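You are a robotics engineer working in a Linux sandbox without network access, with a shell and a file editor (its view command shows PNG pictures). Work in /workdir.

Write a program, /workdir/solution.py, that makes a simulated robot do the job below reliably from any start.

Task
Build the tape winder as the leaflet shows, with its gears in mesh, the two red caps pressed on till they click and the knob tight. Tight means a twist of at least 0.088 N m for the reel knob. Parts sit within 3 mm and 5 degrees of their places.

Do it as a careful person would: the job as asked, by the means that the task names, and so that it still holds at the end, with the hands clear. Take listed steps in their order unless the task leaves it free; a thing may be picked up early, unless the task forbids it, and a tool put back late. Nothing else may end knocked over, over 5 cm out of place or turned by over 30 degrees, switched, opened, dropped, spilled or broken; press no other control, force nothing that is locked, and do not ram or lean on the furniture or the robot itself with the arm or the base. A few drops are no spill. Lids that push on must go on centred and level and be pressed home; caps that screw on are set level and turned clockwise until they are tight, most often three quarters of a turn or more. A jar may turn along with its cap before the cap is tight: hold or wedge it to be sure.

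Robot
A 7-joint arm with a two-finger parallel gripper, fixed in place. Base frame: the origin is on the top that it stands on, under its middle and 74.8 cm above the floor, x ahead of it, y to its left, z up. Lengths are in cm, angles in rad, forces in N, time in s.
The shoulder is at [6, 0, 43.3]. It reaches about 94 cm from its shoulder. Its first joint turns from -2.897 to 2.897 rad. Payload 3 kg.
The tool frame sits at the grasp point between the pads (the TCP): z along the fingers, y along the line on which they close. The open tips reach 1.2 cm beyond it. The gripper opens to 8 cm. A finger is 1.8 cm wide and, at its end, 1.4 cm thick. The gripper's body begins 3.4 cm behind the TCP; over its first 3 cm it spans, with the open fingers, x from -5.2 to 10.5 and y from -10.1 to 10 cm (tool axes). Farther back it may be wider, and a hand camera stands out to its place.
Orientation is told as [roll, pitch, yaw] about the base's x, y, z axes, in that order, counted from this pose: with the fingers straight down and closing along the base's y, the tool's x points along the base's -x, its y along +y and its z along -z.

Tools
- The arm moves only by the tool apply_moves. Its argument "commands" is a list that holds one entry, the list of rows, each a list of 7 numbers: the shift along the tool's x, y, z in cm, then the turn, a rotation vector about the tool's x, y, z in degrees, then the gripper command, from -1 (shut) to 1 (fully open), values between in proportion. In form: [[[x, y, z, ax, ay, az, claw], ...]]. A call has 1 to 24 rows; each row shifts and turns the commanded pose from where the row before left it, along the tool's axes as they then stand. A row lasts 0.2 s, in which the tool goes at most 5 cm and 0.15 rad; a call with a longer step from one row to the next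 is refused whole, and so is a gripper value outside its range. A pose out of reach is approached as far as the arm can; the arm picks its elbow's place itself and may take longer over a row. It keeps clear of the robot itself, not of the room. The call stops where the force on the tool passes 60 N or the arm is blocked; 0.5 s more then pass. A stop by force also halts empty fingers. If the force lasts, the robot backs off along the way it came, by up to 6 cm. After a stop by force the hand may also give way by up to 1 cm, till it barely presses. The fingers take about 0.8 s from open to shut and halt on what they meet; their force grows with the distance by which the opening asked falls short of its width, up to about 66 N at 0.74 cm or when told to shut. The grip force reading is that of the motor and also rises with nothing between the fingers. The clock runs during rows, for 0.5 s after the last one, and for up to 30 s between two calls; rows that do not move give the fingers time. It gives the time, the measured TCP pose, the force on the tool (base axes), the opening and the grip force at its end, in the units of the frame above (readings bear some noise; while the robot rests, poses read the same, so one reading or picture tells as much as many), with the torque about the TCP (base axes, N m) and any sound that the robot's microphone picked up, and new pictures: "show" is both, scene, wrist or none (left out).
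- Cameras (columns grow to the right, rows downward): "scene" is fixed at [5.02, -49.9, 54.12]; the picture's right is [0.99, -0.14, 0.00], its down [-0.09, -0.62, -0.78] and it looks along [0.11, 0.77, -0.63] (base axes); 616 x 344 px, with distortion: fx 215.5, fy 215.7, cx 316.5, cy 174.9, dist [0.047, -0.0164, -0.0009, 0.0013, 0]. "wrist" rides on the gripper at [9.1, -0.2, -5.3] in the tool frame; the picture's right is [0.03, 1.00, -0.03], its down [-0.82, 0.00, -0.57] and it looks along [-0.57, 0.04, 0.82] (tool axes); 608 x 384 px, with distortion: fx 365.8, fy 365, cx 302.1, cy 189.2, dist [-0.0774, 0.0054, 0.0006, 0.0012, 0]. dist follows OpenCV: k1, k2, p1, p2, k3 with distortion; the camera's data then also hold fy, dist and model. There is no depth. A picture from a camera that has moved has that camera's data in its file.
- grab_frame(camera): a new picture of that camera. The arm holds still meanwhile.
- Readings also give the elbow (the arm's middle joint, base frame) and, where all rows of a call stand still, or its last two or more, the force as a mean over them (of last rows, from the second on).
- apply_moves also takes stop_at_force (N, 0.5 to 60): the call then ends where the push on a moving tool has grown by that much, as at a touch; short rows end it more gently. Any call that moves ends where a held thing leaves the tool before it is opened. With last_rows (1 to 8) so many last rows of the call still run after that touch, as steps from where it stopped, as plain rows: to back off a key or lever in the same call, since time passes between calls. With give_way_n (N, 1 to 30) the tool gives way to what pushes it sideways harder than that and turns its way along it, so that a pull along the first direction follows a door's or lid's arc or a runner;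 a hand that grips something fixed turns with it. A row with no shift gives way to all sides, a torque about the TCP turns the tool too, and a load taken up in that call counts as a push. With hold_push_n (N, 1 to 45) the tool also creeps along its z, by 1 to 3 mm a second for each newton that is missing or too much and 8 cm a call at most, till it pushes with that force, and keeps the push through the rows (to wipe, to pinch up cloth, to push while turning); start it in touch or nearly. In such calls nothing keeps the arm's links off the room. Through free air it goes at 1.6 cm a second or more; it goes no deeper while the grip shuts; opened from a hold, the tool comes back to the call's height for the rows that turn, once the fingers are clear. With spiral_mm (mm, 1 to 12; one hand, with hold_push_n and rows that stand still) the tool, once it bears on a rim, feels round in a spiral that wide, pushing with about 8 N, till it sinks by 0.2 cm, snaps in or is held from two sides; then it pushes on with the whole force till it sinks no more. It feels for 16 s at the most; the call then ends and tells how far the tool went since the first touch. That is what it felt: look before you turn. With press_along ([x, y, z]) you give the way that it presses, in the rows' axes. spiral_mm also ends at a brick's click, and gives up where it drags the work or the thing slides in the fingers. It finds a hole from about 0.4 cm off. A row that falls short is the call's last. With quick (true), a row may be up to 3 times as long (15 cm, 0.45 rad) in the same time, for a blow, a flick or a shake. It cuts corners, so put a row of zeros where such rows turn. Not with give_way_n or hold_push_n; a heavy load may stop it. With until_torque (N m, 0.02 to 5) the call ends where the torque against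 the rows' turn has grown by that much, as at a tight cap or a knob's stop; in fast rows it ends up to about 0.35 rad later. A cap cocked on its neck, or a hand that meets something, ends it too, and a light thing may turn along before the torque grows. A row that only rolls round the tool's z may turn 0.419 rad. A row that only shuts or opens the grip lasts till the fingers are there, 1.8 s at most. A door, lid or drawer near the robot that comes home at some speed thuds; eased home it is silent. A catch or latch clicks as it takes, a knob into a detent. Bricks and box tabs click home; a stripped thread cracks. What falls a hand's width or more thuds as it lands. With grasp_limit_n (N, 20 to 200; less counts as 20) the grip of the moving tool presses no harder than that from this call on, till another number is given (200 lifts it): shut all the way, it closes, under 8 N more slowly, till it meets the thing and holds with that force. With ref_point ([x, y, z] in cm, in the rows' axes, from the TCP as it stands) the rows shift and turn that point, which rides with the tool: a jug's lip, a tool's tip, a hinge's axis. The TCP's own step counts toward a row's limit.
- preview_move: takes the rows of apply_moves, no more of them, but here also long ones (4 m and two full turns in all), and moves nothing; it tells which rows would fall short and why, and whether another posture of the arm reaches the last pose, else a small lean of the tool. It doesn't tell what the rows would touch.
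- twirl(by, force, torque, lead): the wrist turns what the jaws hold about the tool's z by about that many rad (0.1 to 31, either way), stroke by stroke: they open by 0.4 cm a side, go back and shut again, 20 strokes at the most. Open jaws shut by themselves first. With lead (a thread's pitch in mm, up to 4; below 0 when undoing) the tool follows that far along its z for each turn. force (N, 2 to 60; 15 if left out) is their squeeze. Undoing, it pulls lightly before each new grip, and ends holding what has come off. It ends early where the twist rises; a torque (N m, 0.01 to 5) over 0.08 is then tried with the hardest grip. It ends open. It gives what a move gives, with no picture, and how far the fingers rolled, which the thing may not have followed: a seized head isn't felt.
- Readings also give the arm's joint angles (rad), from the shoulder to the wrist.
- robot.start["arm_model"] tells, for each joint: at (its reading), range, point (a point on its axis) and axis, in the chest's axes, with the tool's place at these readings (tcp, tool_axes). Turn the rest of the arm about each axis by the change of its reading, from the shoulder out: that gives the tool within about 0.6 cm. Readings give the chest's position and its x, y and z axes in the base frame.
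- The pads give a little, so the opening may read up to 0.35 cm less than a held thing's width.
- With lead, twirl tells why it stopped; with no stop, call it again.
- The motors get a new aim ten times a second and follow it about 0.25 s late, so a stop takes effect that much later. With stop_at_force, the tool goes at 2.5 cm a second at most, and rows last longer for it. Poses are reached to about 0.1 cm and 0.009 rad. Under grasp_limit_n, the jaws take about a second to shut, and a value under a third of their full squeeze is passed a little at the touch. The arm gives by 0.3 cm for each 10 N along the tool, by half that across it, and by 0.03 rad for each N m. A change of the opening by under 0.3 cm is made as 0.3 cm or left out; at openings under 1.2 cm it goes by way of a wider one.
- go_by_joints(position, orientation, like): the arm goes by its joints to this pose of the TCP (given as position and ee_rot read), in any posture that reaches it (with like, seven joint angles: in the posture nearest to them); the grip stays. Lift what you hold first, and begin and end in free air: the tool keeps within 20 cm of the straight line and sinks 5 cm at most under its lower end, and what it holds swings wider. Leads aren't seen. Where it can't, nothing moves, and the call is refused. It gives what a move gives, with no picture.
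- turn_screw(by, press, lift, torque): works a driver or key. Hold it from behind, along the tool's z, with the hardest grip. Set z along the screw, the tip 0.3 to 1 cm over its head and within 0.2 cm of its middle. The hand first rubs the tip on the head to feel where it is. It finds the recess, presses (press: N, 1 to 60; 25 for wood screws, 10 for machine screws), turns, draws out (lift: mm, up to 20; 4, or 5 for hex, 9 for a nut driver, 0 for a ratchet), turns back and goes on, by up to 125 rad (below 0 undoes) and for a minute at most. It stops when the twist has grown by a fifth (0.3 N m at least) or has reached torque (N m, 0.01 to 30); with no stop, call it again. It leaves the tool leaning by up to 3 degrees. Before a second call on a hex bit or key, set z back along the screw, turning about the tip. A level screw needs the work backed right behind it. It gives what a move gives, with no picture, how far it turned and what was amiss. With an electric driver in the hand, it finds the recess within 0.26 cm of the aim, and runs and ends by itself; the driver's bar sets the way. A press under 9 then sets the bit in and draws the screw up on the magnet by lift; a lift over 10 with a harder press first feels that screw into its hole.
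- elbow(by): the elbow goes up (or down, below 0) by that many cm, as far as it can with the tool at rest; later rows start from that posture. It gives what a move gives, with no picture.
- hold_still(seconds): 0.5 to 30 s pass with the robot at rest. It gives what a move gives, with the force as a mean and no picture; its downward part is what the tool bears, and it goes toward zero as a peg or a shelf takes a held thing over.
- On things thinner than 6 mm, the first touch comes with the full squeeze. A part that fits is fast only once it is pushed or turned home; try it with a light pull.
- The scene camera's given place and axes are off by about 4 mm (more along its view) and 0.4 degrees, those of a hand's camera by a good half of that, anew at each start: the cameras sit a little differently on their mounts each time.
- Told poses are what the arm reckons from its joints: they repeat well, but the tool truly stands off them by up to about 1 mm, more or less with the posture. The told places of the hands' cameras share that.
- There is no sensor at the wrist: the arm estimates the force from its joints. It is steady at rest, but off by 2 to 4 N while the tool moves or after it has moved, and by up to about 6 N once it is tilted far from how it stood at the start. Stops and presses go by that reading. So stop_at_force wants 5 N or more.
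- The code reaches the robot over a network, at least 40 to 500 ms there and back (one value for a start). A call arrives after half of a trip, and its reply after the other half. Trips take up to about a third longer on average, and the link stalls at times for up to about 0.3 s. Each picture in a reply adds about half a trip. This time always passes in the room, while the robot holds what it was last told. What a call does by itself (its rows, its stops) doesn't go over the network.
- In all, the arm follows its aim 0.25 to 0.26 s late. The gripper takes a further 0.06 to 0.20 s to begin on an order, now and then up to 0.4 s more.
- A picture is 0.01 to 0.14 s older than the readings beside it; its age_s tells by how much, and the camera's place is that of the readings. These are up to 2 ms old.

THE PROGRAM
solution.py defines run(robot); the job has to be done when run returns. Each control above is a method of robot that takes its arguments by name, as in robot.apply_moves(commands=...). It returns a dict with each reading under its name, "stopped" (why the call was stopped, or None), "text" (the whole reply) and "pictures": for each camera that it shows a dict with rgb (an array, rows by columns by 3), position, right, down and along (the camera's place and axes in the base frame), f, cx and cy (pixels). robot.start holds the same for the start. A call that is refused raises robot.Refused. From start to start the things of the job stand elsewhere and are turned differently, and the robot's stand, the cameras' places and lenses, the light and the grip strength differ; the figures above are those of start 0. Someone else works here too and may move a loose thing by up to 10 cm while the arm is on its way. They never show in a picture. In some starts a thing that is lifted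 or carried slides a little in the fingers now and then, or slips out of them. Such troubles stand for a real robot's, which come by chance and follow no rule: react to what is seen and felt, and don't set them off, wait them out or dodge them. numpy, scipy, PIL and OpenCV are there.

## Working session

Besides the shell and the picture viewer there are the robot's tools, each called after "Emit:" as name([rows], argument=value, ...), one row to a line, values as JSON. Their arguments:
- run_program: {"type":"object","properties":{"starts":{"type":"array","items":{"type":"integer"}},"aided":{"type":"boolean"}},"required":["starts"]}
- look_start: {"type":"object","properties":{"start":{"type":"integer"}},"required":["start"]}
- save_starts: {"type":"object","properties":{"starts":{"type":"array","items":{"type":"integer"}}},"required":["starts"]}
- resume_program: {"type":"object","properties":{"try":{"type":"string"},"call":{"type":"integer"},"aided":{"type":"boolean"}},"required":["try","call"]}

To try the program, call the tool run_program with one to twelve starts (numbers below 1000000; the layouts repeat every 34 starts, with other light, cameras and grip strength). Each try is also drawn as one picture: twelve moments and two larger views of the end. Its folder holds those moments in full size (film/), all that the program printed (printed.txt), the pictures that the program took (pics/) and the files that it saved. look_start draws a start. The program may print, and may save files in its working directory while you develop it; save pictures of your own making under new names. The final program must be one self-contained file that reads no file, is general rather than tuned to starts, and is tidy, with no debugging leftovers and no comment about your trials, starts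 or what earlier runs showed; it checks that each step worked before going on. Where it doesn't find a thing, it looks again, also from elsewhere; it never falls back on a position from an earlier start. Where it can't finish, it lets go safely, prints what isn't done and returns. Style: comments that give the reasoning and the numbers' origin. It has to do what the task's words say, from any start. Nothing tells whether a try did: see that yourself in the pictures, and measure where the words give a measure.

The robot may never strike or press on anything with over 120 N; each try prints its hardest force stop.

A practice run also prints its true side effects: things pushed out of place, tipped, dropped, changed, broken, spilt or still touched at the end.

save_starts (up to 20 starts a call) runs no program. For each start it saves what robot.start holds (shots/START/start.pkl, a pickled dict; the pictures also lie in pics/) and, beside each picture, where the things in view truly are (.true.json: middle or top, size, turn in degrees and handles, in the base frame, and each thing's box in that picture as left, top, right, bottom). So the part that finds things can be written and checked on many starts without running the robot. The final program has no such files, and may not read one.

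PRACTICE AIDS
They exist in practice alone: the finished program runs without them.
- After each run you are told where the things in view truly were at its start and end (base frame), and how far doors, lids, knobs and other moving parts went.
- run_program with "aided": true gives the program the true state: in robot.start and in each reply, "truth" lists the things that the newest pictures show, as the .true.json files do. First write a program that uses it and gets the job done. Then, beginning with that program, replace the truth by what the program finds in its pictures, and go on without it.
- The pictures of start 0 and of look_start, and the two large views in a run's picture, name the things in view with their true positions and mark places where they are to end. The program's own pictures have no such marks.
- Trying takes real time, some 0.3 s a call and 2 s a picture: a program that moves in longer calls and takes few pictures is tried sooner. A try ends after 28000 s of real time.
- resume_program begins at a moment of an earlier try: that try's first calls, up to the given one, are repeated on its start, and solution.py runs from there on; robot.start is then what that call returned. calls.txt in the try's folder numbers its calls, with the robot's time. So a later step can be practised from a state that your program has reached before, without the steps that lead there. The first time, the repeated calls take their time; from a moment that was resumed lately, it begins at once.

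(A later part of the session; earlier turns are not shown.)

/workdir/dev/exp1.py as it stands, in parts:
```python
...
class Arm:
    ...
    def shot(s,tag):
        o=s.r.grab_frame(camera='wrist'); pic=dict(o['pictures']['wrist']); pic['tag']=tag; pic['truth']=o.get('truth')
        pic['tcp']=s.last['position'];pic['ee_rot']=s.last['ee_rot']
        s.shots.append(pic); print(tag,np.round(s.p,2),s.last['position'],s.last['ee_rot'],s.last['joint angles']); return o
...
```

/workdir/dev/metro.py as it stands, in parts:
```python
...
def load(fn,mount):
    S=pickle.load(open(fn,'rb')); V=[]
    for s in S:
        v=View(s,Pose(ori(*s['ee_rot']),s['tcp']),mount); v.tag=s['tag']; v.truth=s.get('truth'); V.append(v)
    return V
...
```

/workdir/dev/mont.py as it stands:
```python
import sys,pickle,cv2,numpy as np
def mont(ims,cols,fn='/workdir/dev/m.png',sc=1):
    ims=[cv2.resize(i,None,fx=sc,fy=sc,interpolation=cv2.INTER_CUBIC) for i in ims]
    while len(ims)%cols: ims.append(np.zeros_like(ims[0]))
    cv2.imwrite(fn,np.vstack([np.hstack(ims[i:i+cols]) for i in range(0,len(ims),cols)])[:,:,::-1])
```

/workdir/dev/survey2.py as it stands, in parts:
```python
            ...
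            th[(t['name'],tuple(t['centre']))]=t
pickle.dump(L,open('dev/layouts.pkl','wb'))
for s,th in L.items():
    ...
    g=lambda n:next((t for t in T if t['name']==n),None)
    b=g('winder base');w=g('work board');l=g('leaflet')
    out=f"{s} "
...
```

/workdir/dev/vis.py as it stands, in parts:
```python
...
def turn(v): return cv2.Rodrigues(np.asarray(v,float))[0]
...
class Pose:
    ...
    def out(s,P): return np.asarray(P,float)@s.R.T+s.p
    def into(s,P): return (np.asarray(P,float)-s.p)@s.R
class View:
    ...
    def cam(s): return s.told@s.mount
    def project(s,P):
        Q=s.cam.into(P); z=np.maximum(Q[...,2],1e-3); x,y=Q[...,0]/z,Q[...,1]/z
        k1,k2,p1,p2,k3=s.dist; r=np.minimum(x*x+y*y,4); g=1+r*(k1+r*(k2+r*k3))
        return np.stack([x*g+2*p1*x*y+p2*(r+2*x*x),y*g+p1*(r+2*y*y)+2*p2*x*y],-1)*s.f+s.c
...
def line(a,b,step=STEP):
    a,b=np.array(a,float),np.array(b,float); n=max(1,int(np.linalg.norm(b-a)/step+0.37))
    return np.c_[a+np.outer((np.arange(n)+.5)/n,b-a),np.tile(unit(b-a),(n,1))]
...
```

```bash
cd /workdir; sed -e "s/'hardest press of base, trunk or arm so far'/HP/; s/'mean force': \[[^]]*\],\?//; s/the force on the tool changed by as much as was asked[^{}]*/FS/g; s/{}//" runs/007_start0/printed.txt | grep -v "winder base" | cut -c1-190 | head -100
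```

```text
large
   down [ 0.2  0.6 -0.3] [-1.9, -0.9, 0.9] 0.13 2.71 0.0  
   grip [ 0.2  0.4 -0.1] [-2.0, -0.7, 1.0] 0.13 1.29 31.2  
   over [-0.4 -0.1  0.3] [0.0, 0.3, 0.4] 0.2 1.29 30.9  
   ins [-0.5  0.  33.7] [-1.9, -0.4, -0.2] 0.09 1.29 30.8  
   ins [ 0.1  0.1 24.4] [-1.1, -0.5, 0.7] 0.14 1.29 31.0  
   ins [ 0.   0.2 14.5] [-0.2, 0.0, 0.7] 0.14 1.29 31.2  
   ins [-0.1  0.1  5. ] [-0.2, -0.7, 0.0] 0.06 1.29 31.1  
   ins [-0.1  0.2 -0.1] [-1.8, 0.6, 0.9] -0.01 1.29 30.7 stopped in row 5: FS{'stopped in row 5': "FS}
   open [ 0.   0.2 -0.1] [-1.6, 0.8, 0.3] -0.01 2.11 0.0  
      large gear [45.8, 18.8, 3.2] 15.0 0 [1.6, 4.8]
reel
   down [-0.  -0.8 -0.7] [-0.9, 0.4, 0.7] 0.03 2.71 0.0  
   grip [-0.2 -0.9 -0.5] [-0.8, 0.0, 0.8] 0.04 1.32 33.1  
   over [-0.2 -0.5 -0.6] [-1.0, -0.3, 0.8] 0.26 1.32 33.2  
   ins [-0.7 -0.4 53.4] [-1.5, 0.5, 1.1] 0.3 1.32 33.5  
   ins [ 0.2 -0.1 43.8] [-2.0, 0.1, 0.7] 0.19 1.32 33.5  
   ins [ 0.2  0.1 33.3] [-1.4, 0.2, 1.0] 0.18 1.32 33.7  
   ins [ 0.2 -0.3 24.2] [-1.2, 0.7, 0.9] 0.03 1.32 33.0  
   ins [-0.1 -0.2 13.7] [-1.9, 0.1, -0.1] 0.21 1.32 33.2  
   ins [-0.3 -0.3  4.1] [-0.8, 0.8, -0.4] 0.03 1.32 32.9  
   ins [ 0.3 -0.4 -0.7] [-1.2, 0.3, 1.6] 0.06 1.32 33.2 stopped in row 5: FS{'stopped in row 5': "FS}
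   open [ 0.4 -0.3 -0.8] [-0.8, 0.2, 1.3] 0.05 2.11 0.1  
      reel gear [52.4, 20.4, 3.5] -166.0 0 [1.6, 5.4]
      reel knob [53.7, 13.5, 0.7] 65.0 0 [0.0, 1.4]
idler
   down [-1.3  0.   0.8] [-1.4, -0.2, 0.4] 0.13 4.62 0.0  
   grip [-1.3  0.3  1. ] [-1.9, 0.1, 0.5] 0.21 3.17 31.4  
   over [-1.   0.1  0.2] [-0.9, 0.4, -0.7] 0.06 3.17 32.0  
   ins [-0.4  0.  11.8] [-1.0, 0.3, 0.8] 0.03 3.17 31.4  
   ins [-0.9 -0.3  1.5] [-1.6, -0.4, 0.2] 0.04 3.17 31.4  
   ins [-1.  -0.3  1.3] [-1.0, 0.1, 0.0] 0.03 3.17 31.4 stopped in row 3: FS{'stopped in row 3': "FS}
   open [-0.9 -0.3  1.2] [-1.0, 0.2, -0.1] 0.02 4.06 0.0  
      idler gear [49.6, 19.7, 2.1] 179.0 0 [1.6, 2.5]
cap
   down [0.9 0.4 0.4] [-1.1, 1.3, 1.0] 0.06 2.81 0.1  
   grip [ 0.8  0.4 -0. ] [-0.9, 1.4, 0.6] 0.06 1.29 65.9  
   over [0.4 0.1 0.3] [-1.2, 0.9, 1.2] -0.04 1.29 65.9  
   ins [0.6 0.3 1.9] [-1.2, -0.3, 0.3] -0.01 1.29 66.0  
   ins [0.7 0.4 1.6] [-1.1, -0.3, -0.1] -0.05 1.29 66.1 stopped in row 3: FS{'stopped in row 3': "FS}
   push [1.  0.4 1.2] [-3.4, -2.2, 12.5] -0.02 1.29 65.9  
   push [0.6 0.1 0.2] [-6.7, -2.9, 18.8] 0.02 1.29 65.8  { 'heard': 'snap'}
   push [0.6 0.2 0.2] [-10.4, -4.4, 31.7] 0.02 1.29 66.7  
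   push [0.8 0.3 0.2] [-15.0, -6.5, 45.2] 0.01 1.29 66.1  
   zero [0.9 0.3 0.2] [-14.6, -6.3, 45.1] 0.02 1.29 65.9  
   open [ 0.2 -0.1  0.1] [-2.2, 0.6, -1.0] 0.03 2.31 0.0  
      spindle cap [49.5, 19.7, 3.2] -135.0 0 [2.6, 3.8]
crank
   down [0. 0. 0.] [-0.9, 0.8, -1.0] 0.01 3.99 0.6 stopped in row 4: FS{'stopped in row 4': "FS}
   grip [ 0.1 -0.3  0. ] [-1.5, 0.3, -1.1] -0.04 2.51 30.8  
   over [ 0.6 -0.5 -1.2] [-1.8, 0.7, -0.1] 0.11 2.48 30.9  
   ins [ 0.2 -0.8  9.9] [-1.0, 0.4, -1.1] 0.11 2.48 30.9  
   ins [-0.2 -0.7  0.7] [-4.5, -0.5, 0.5] 0.15 2.48 30.1  
   ins [ 0.1 -0.7 -1.1] [-2.4, -0.4, 0.6] 0.12 2.48 30.8 stopped in row 3: FS{'stopped in row 3': "FS}
   open [ 1.  -0.9 -1.2] [-1.4, 1.1, -0.3] 0.06 3.4 0.1  
      crank [44.6, 18.3, 5.6] 16.0 5 [3.6, 7.5]
roller
   down [-0.5  2.   0.6] [-0.6, 1.3, -0.2] 0.11 3.4 0.0  
   grip [-0.5  1.9  0.6] [-0.7, 1.5, -0.4] 0.1 2.01 30.6  
   over [-0.5  1.3  0.2] [-1.7, 0.5, -0.6] 0.05 2.01 30.4  
   ins [-0.7  0.2 20.8] [-1.1, -2.1, 0.1] 0.1 1.98 31.0  
   ins [-0.6  0.2 10.7] [-1.8, -2.4, 0.7] 0.07 1.98 31.3  
   ins [-0.5  0.3  0.8] [-3.1, -2.9, 0.5] 0.12 1.98 30.6  
   ins [-0.4  0.3  0.3] [-2.2, -0.1, 1.1] 0.1 1.98 31.0 stopped in row 3: FS{'stopped in row 3': "FS}
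   open [-0.3  1.3  0.4] [-1.2, 0.2, 1.0] 0.11 2.9 0.0  
      guide roller [59.0, 20.5, 4.7] -132.0 0 [3.7, 5.8]
cap
   down [0. 0. 0.] [-1.2, 1.2, -0.6] -0.16 2.9 0.1 stopped in row 2: the arm was blocked (forearm on something outside); the commanded pose i {'the forearm leant on something, up to 69 N': '
   grip [-0.4 -0.5  0. ] [-1.0, 1.3, -0.9] -0.16 0.0 50.0  { 'the forearm leant on something, up to 52 N': '', HP: '126 N'}
   over [0. 0. 0.] [-2.0, 0.2, -0.4] 0.06 0.0 50.2 stopped in row 5: the arm was blocked (upper arm on something outside); the commanded pose {'the upper arm leant on something, up to 97 N':
   push [-72.   -0.4  25.5] [-1.5, 0.5, 0.6] 0.2 0.0 50.1 stopped in row 6: the arm was blocked (upper arm on something outside); the commanded pose { 'the upper arm leant on something, up t
   push [-71.8   0.1  24.4] [-1.5, 0.5, -1.5] 0.09 0.0 50.3 stopped in row 3: the arm was blocked (upper arm on something outside); the commanded pose { 'the upper arm leant on something, up
   push [-72.6   1.5  19.8] [-1.7, -0.4, -0.6] 0.26 0.0 50.3 stopped in row 3: the arm was blocked (upper arm on something outside); the commanded pose { 'the upper arm leant on something, u
   push [-72.7   3.9  17.8] [-1.8, 0.9, 0.1] 0.11 0.0 50.4 stopped in row 3: the arm was blocked (upper arm on something outside); the commanded pose { 'the upper arm leant on something, up 
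   zero [-73.    2.   19.7] [-2.0, 0.7, -1.6] 0.07 0.0 50.0  { 'the upper arm leant on something, up to 30 N': '', HP: '131 N'}
   open [-73.    2.   19.7] [-2.0, 0.7, -1.6] 0.07 2.21 0.0  { HP: '131 N'}
      spindle cap [49.5, 19.7, 3.2] -135.0 0 [2.6, 3.8]
lower
   down [ 0.2 -0.5 -0.1] [-1.8, 0.2, 0.8] 0.1 3.7 0.0  {HP: '131 N'}
   grip [ 0.2 -0.5 -0.3] [-1.7, 0.4, 0.6] 0.09 2.21 31.4  { HP: '131 N'}
   over [ 0.3  0.2 -0.2] [-0.9, 1.0, 0.5] -0.15 2.21 31.2  {HP: '131 N'}
   ins [ 0.7 -0.5 30.4] [-2.5, 0.9, 0.0] 0.06 2.21 31.3  {HP: '131 N'}
   ins [ 0.9  0.1 19.9] [-1.3, -0.1, -0.1] 0.08 2.21 30.3  {HP: '131 N'}
   ins [ 0.3 -0.4 10.7] [-0.8, 0.3, 1.0] 0.14 2.21 31.6  {HP: '131 N'}
   ins [ 0.4 -0.2  0.8] [-1.5, 1.1, 1.0] 0.14 2.21 31.2  {HP: '131 N'}
   ins [ 0.2  0.1 -0.3] [-1.8, 0.8, 1.0] 0.08 2.21 31.2 stopped in row 3: FS{HP: '131 N', 'stopped in row 3': "FS}
   open [ 0.3  0.  -0.3] [-1.6, 0.7, 0.5] 0.08 3.14 0.1  { HP: '131 N'}
      lower flange [52.4, 20.4, 4.7] -166.0 0 [3.9, 5.5]
coil
   down [-3.7 -1.  37.4] [-0.7, -1.0, -1.5] 0.01 6.01 0.0  {'out of reach, approached as far as the arm can': 'row 4 (row 4: the arm is stretched; short by 0.6 cm and 0.0 rad)', HP: '131 N'}
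   grip [-3.4 -0.2 38.5] [-2.2, 1.1, 0.1] 0.0 0.0 30.0  { HP: '131 N'}
   over [-4.   0.9 37.2] [-1.2, 1.3, 0.5] -0.02 0.0 30.3  {HP: '131 N'}
   ins [-3.5  0.2 64.8] [-2.1, 1.0, 0.3] 0.03 0.0 30.2  {HP: '131 N'}
   ins [-3.2  0.6 55.3] [-1.2, 1.6, 0.3] 0.02 0.0 30.2  {HP: '131 N'}
   ins [-3.8  0.9 45.4] [-2.0, 1.0, 0.7] 0.01 0.0 29.7  {HP: '131 N'}
   ins [-3.6  0.2 35.9] [-1.5, 1.4, 0.0] 0.05 0.0 30.0  {HP: '131 N'}
   ins [-3.6  0.2 34.6] [-1.3, 0.4, 0.8] 0.06 0.0 29.7  {HP: '131 N'}
   open [-3.6  0.1 34.6] [-1.3, 0.4, 0.8] 0.06 5.41 0.1  { HP: '131 N'}
      label tape coil [82.2, 20.6, 0.7] -39.0 0 [0.0, 1.4]
upper
```

View /workdir/runs/007_start0/film.png

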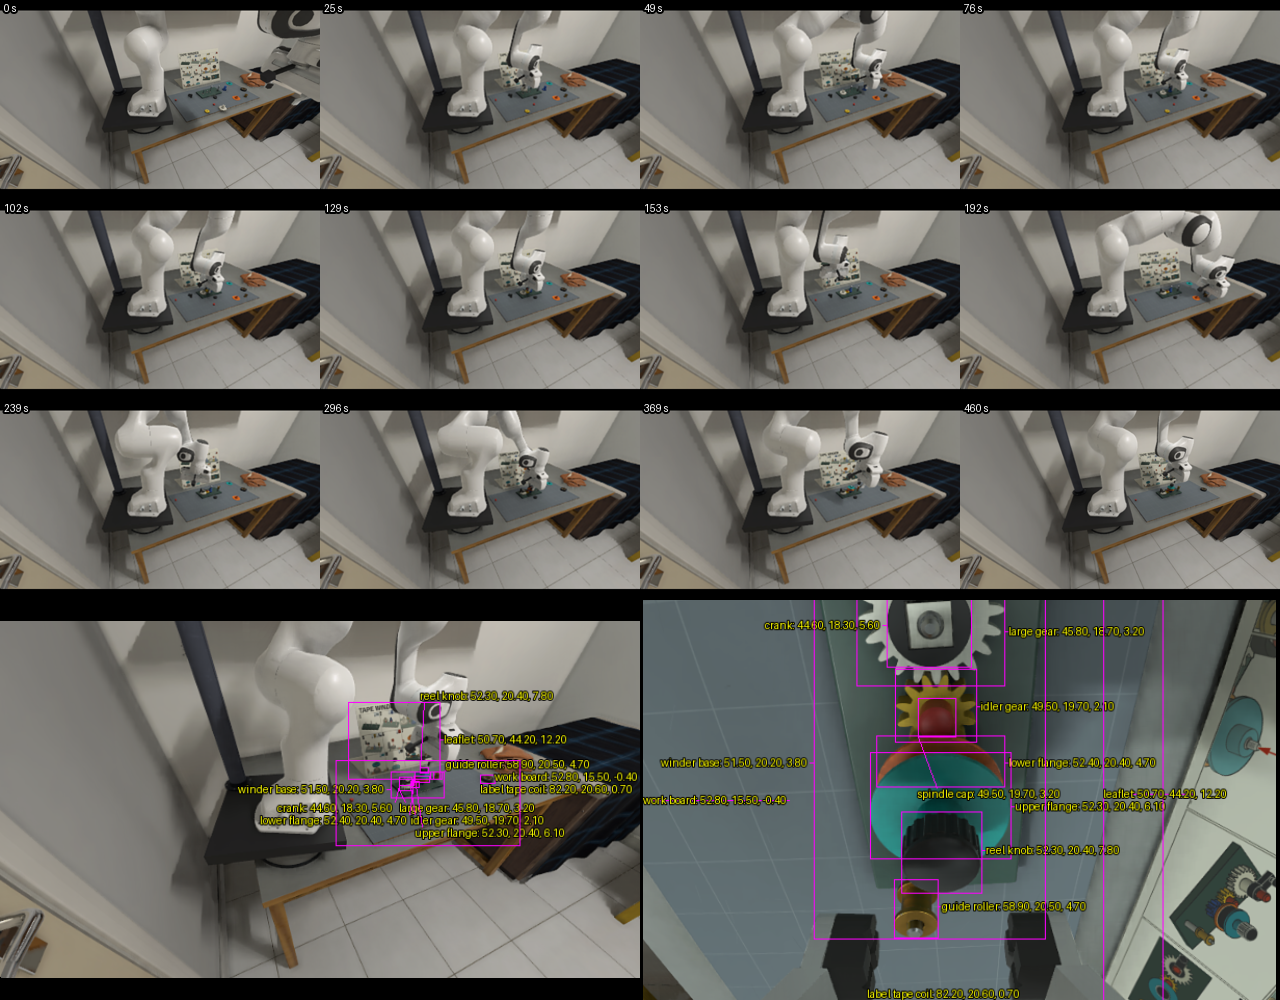

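```bash
cd /workdir/dev; cat > room.py <<'E'
from metro import *
L=pickle.load(open('layouts.pkl','rb'))
def get(s,n): return next((t for t in L[s%34].values() if t['name']==n),None)
def scene(s): return View(pickle.load(open(f'../shots/{s}/start.pkl','rb'))['pictures']['scene'])
def ortho(v,pose,x0,x1,y0,y1,res):
    xs,ys=np.meshgrid(np.arange(x0,x1,res),np.arange(y1,y0,-res))
    P=pose.out(np.dstack([xs,ys,0*xs])); uv=v.project(P).astype(np.float32)
    Q=v.cam.into(P); uv[np.hypot(Q[...,0],Q[...,1])>2*Q[...,2]]=-9
    return cv2.remap(v.rgb,uv[...,0],uv[...,1],cv2.INTER_LINEAR)
if __name__=='__main__':
    ims=[]
    for s in range(36):
        b=get(s,'winder base') or get(s,'work board')
        if not b: continue
        ps=Pose(turn(Z*np.radians(b['yaw'])),[*b['centre'][:2],0])
        im=ortho(scene(s),ps,-75,75,-40,70,.5); r=ps.into([6,0,0])
        cv2.circle(im,(int((r[0]+75)*2),int((70-r[1])*2)),3,(255,0,0),-1)
        for y in(20,40,60): cv2.line(im,(140,(70-y)*2),(160,(70-y)*2),(255,0,255))
        cv2.putText(im,str(s),(2,14),0,.5,(255,255,0)); ims.append(im)
    mont(ims,6)
    mont([scene(1).rgb,scene(11).rgb],1,'m2.png',2)
E
python3 room.py
```

```text
(no output)
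```

View /workdir/dev/m.png

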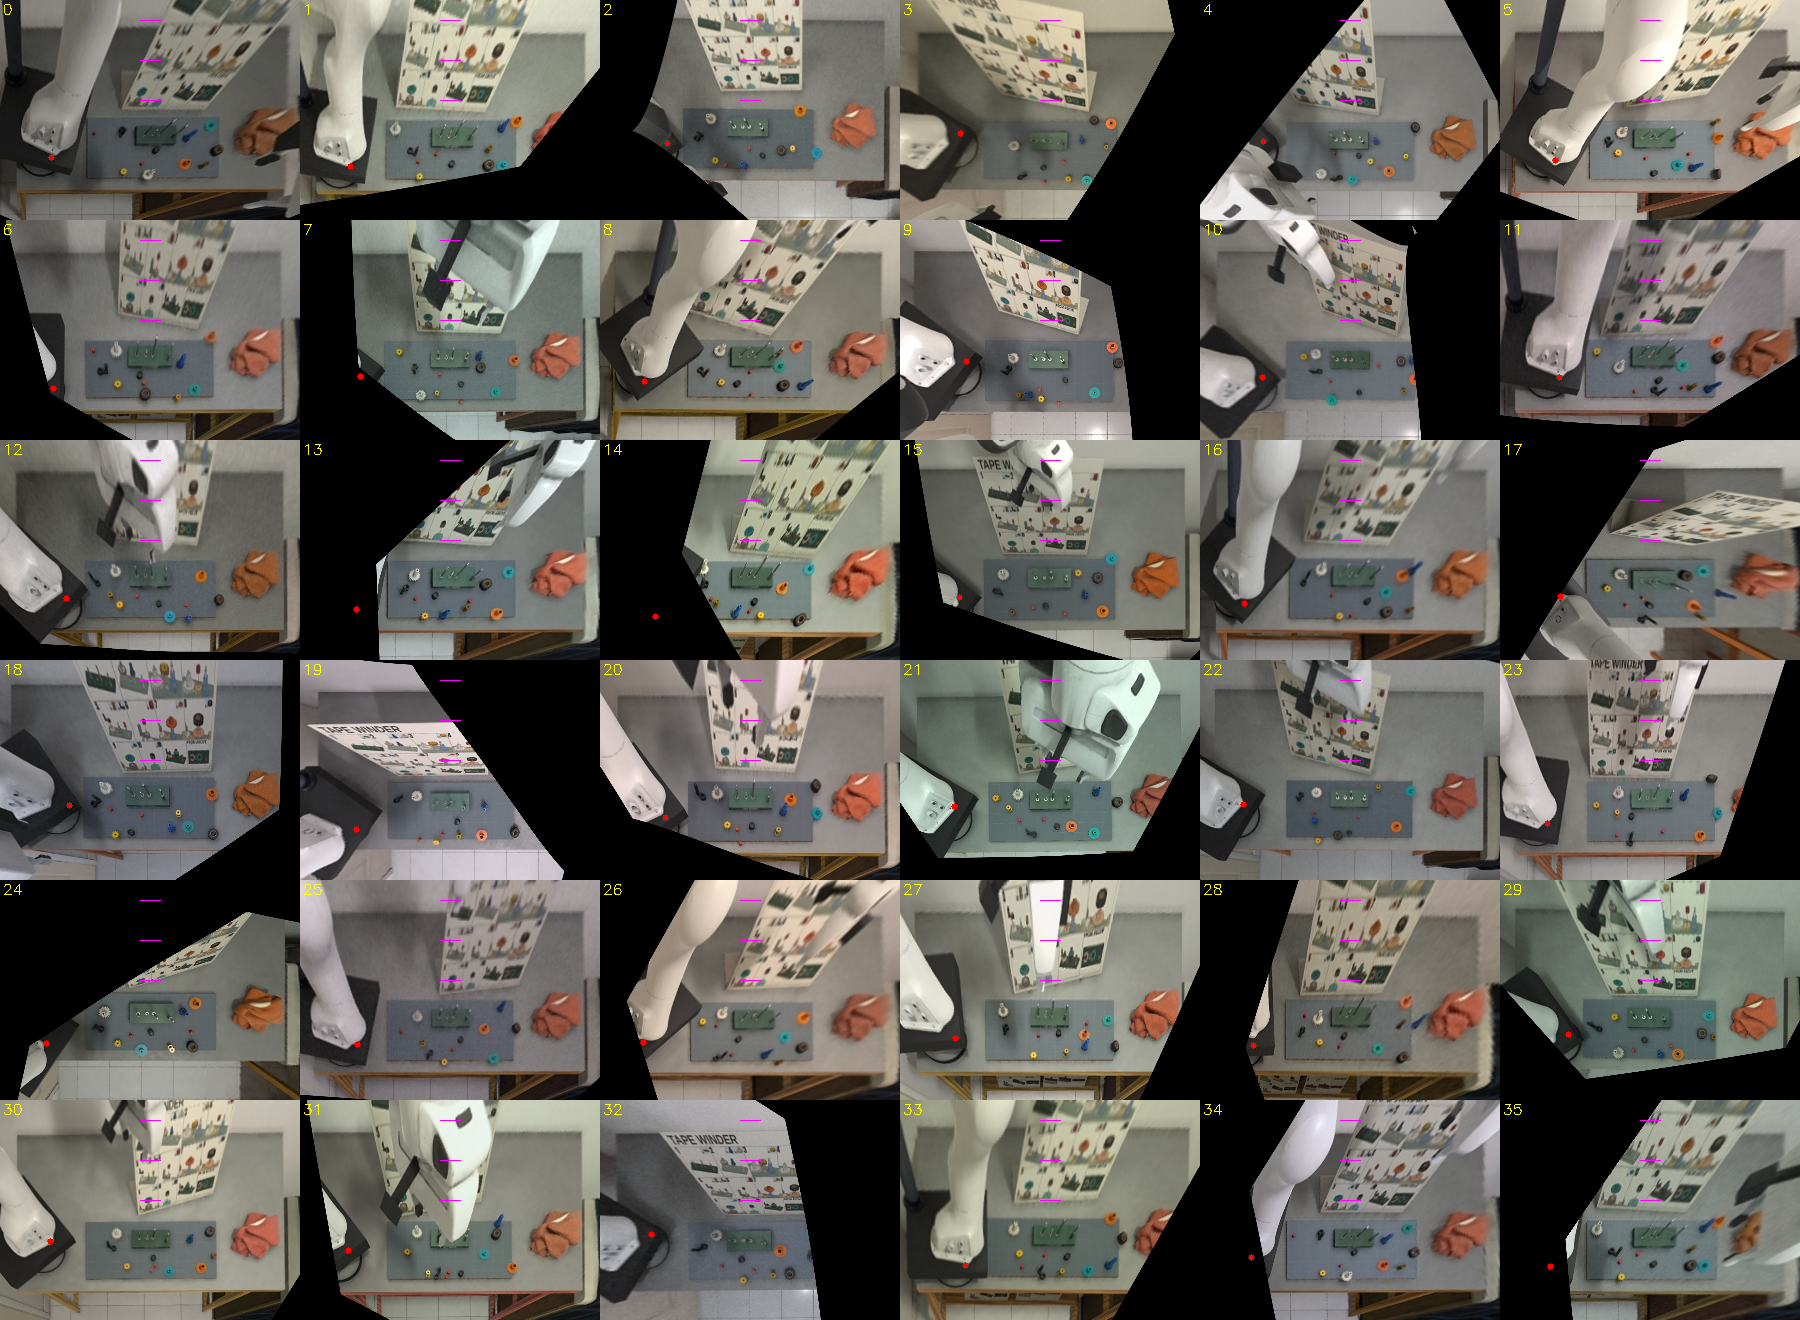

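View /workdir/dev/m2.png

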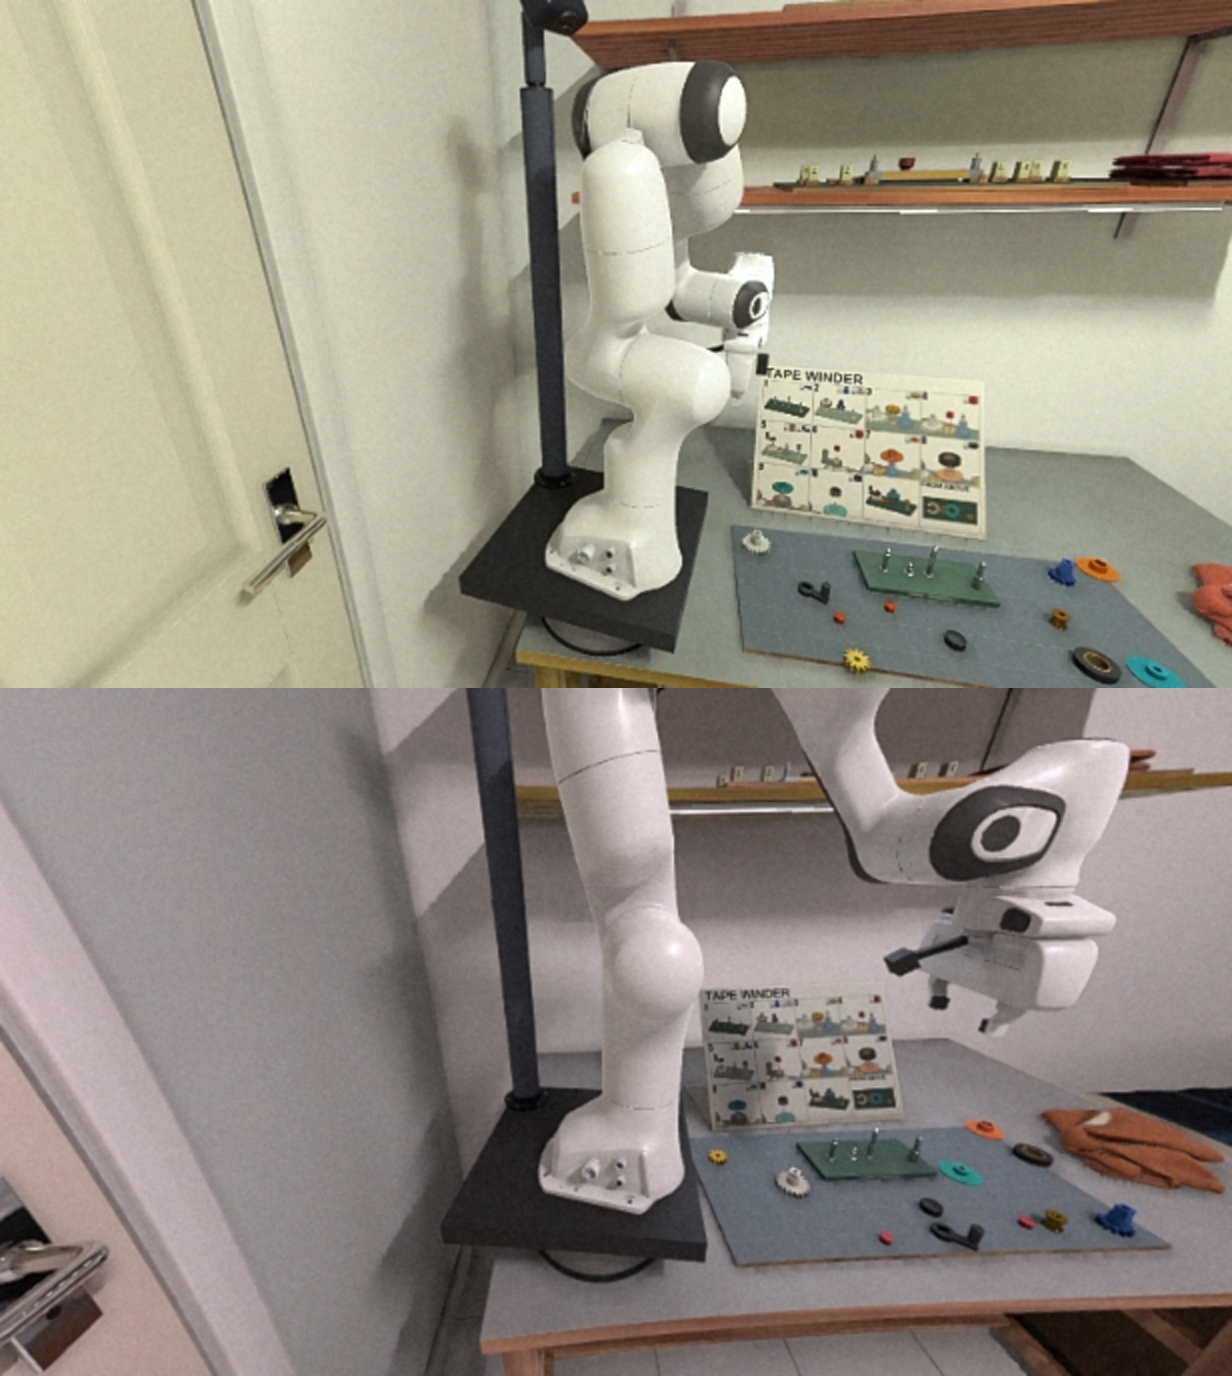

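```bash
cd /workdir/dev; cat > room2.py <<'E'
from room import *
np.set_printoptions(precision=1,suppress=True)
rays=[]
for s,pts in((1,[(800,205),(1100,200)]),(11,[(560,799-688),(760,797-688)])):
    v=scene(s); b=get(s,'winder base'); ps=Pose(turn(Z*np.radians(b['yaw'])),[*b['centre'][:2],0])
    o=ps.into(v.cam.p)
    for d in v.ray(np.array(pts)/2)@ps.R:
        print(s,[o+d*(vv-o[1])/d[1] for vv in(10,20,30)])
for s,pts in((1,[(707,492),(673,637),(462,578)]),(11,[(704,1245-688),(443,1223-688),(680,1089-688)])):
    v=scene(s)
    for d in v.ray(np.array(pts)/2): print('plate',v.cam.p+d*(10-v.cam.p[2])/d[2])
v=scene(1); d=v.ray([[277,240]])[0]; print('pole',v.cam.p+d*(10-v.cam.p[2])/d[2])
for s in range(34):
    b=get(s,'winder base');w=get(s,'work board');l=get(s,'leaflet')
    if not(b and w): continue
    ps=Pose(turn(Z*np.radians(b['yaw'])),[*b['centre'][:2],0])
    P=np.array([ps.into(t['centre']) for t in L[s].values() if t['name'] not in('winder base','work board','leaflet')])
    out=''
    if l:
        lp=Pose(turn(Z*np.radians(l['yaw'])),l['centre']); out=ps.into(lp.out([[-l['size'][0]/2,-l['size'][1]/2,0],[l['size'][0]/2,-l['size'][1]/2,0]]))[:,:2].ravel()
    near=min((t for t in L[s].values()),key=lambda t:np.hypot(t['centre'][0]-6,t['centre'][1]))
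    print(s,ps.into(w['centre'])[:2],w['size'][:2],w['foot_top_z'][1],P.min(0)[:2],P.max(0)[:2],out,near['name'],near['centre'][:2])
mount=Pose(*pickle.load(open('mount0.pkl','rb'))); V=load('../runs/007_start0/shots.pkl',mount)
print([(i,v.tag) for i,v in enumerate(V) if 'over' in v.tag.split()])
T={}
for v in V: T.setdefault(v.tag,v)
mont([T[k].rgb[::-1,::-1][:270,100:480] for k in('large over','reel over','idler over','idler in','cap over','cap pushed','crank grip','crank over','crank done','roller over','lower over','upper over','knob over','knob lift','cap lift')],5)
E
python3 room2.py
```

```text
1 [array([-26.7,  10. ,  63.9]), array([-24.8,  20. ,  63.1]), array([-22.9,  30. ,  62.4])]
1 [array([14.4, 10. , 64.5]), array([20.9, 20. , 63.8]), array([27.5, 30. , 63.2])]
11 [array([-55.5,  10. ,  62.4]), array([-55.5,  20. ,  63.6]), array([-55.6,  30. ,  64.8])]
11 [array([-25.5,  10. ,  62.7]), array([-21.1,  20. ,  64. ]), array([-16.8,  30. ,  65.2])]
plate [14.7 21.1 10. ]
plate [ 14.7 -13.2  10. ]
plate [-18.6 -13.   10. ]
plate [ 14.1 -12.8  10. ]
plate [-19.9 -12.2  10. ]
plate [14.6 24.4 10. ]
pole [-15.5  15.5  10. ]
0 [ 0.  -4.9] [64.9, 29.3] 0.0 [-29.3 -18.8] [29.8  5.4] [-15.7  14.1  25.5  14.1] spindle cap [22.8, 14.7]
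1 [-0.1 -4.9] [64.6, 29.3] 0.5 [-28.  -19.2] [32.   8.3] [-27.5  16.5  17.1  14.1] large gear [24.6, 20.3]
3 [ 0.  -4.8] [65.9, 28.5] 0.7 [-16.8 -20.6] [30.5  9.9]  large gear [16.6, -26.4]
4 [ 0.  -4.8] [63.6, 28.9] 0.3 [-13.3 -19.2] [32.8  6.9]  large gear [18.5, -31.5]
5 [ 0.  -4.8] [61.2, 28.7] 0.0 [-22.1 -17.3] [31.8  7.6] [-13.3  16.2  27.   22.6] crank [23.7, 20.1]
6 [ 0.  -4.7] [64.1, 28.1] 0.5 [-27.9 -20. ] [30.4 10.4] [-15.8  23.   24.   15.3] crank [30.6, 7.9]
7 [-0.1 -4.8] [65.9, 29.0] 0.4 [-25.  -20.8] [31.8  3.6] [-16.5  14.9  25.4  13.5] idler gear [27.4, -8.4]
8 [-0.  -4.7] [61.9, 28.3] 0.3 [-24.5 -18.3] [24.9  5.7] [-32.1  24.7  10.6  11.7] crank [19.5, 24.8]
9 [ 0.  -4.9] [62.8, 29.7] 0.4 [-19.7 -20.7] [34.   6.7]  crank [16.0, -19.9]
10 [-0.  -4.8] [63.5, 28.6] 0.8 [-22.2 -19.6] [31.5  3. ] [-14.6  25.5  22.6  12.7] idler gear [28.2, -9.6]
11 [-0.  -4.7] [64.4, 28.0] 0.0 [-27.3 -16.5] [32.1  7.8] [-25.   11.5  19.2  13. ] idler gear [21.7, 14.3]
12 [ 0.  -4.7] [65.1, 28.2] 0.1 [-26.7 -20.5] [34.   2.7] [-17.1  20.1  23.3  17.3] crank [21.4, -6.3]
13 [-0.  -4.8] [63.8, 28.2] 0.1 [-23.7 -18.9] [27.8  3. ] [-25.   19.7  19.5  16.6] crank [27.3, 13.0]
14 [-0.1 -4.7] [61.0, 28.4] 0.2 [-23.8 -20.3] [29.1  5. ] [-9.9 15.2 31.5 11.5] crank [16.8, 26.2]
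15 [ 0.1 -4.8] [64.3, 29.3] 0.3 [-25.2 -17.1] [30.4  9.6] [-22.9  12.7  18.2  12. ] crank [20.9, -13.4]
16 [-0.  -4.9] [61.7, 29.6] 0.4 [-23.6 -19.5] [28.9  3. ] [-24.   18.2  18.2  16.7] crank [21.7, 26.6]
17 [-0.  -4.8] [63.1, 28.7] 0.2 [-22.3 -19.3] [33.1  3.9] [-19.4  22.6  20.6  16.3] idler gear [26.0, -11.0]
18 [-0.1 -4.8] [62.9, 29.0] 0.8 [-24.8 -18.1] [30.8  3.6]  crank [18.9, -8.6]
19 [-0.  -4.7] [62.6, 28.5] 0.3 [-25.4 -19.8] [31.8  9.4]  crank [14.5, 25.3]
20 [-0.  -4.9] [61.7, 29.5] 0.5 [-24.2 -20.9] [33.1  6.8]  crank [27.1, -1.8]
21 [ 0.1 -4.9] [61.4, 29.5] 0.5 [-26.7 -16.6] [33.7  3.7] [-15.5  14.3  24.9  20. ] idler gear [20.6, -15.7]
22 [-0.  -4.5] [62.6, 27.9] 0.4 [-24.2 -20.4] [30.2  5.3] [-29.   22.4  10.4  12.6] crank [23.8, -23.0]
23 [ 0. -5.] [63.2, 29.7] 0.7 [-27.1 -20.2] [33.3 10.4] [-30.1  12.4   9.3  11.7] idler gear [28.3, 12.3]
25 [ 0. -5.] [62.5, 29.6] 0.8 [-16.2 -21. ] [32.2  5. ] [-5.3 12.8 33.9 17.7] large gear [32.8, 18.3]
26 [ 0.  -4.9] [61.0, 29.2] 0.1 [-25.2 -20.8] [25.3  2.9] [-12.3  16.2  29.4  18.4] idler gear [16.7, 27.7]
27 [ 0.  -4.9] [64.4, 29.5] -0.1 [-22.9 -18.5] [32.6  2.4]  crank [31.6, 1.6]
28 [-0.  -4.9] [63.5, 29.5] 0.3 [-24.  -19.7] [33.9  8.2] [-24.5  12.5  16.7  13.9] crank [30.3, 4.7]
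29 [-0.1 -4.8] [65.7, 28.7] 0.1 [-25.7 -18.1] [31.2  1.6] [-19.2  11.9  23.7  11.9] crank [19.8, -6.5]
30 [ 0.1 -4.8] [65.4, 28.5] 0.7 [-19.3 -15.7] [30.7  3.8] [-6.3 12.9 31.2 23.7] crank [27.6, -21.6]
31 [ 0.1 -4.7] [62.0, 28.2] 0.0 [-20.8 -18.5] [31.   7.6]  idler gear [28.9, -19.0]
32 [-0.1 -4.8] [61.4, 28.7] 0.7 [-23.4 -19.1] [30.2  3.9]  crank [14.5, -25.1]
33 [-0.  -4.7] [65.4, 28.4] 0.4 [-19.5 -18.5] [33.7  9. ] [-19.2  17.2  21.6  19.3] idler gear [31.6, 3.3]
[(5, 'large over'), (13, 'reel over'), (21, 'idler over'), (29, 'cap over'), (38, 'crank over'), (46, 'roller over'), (54, 'cap over'), (63, 'lower over'), (71, 'coil over'), (79, 'upper over'), (88, 'knob over')]
```

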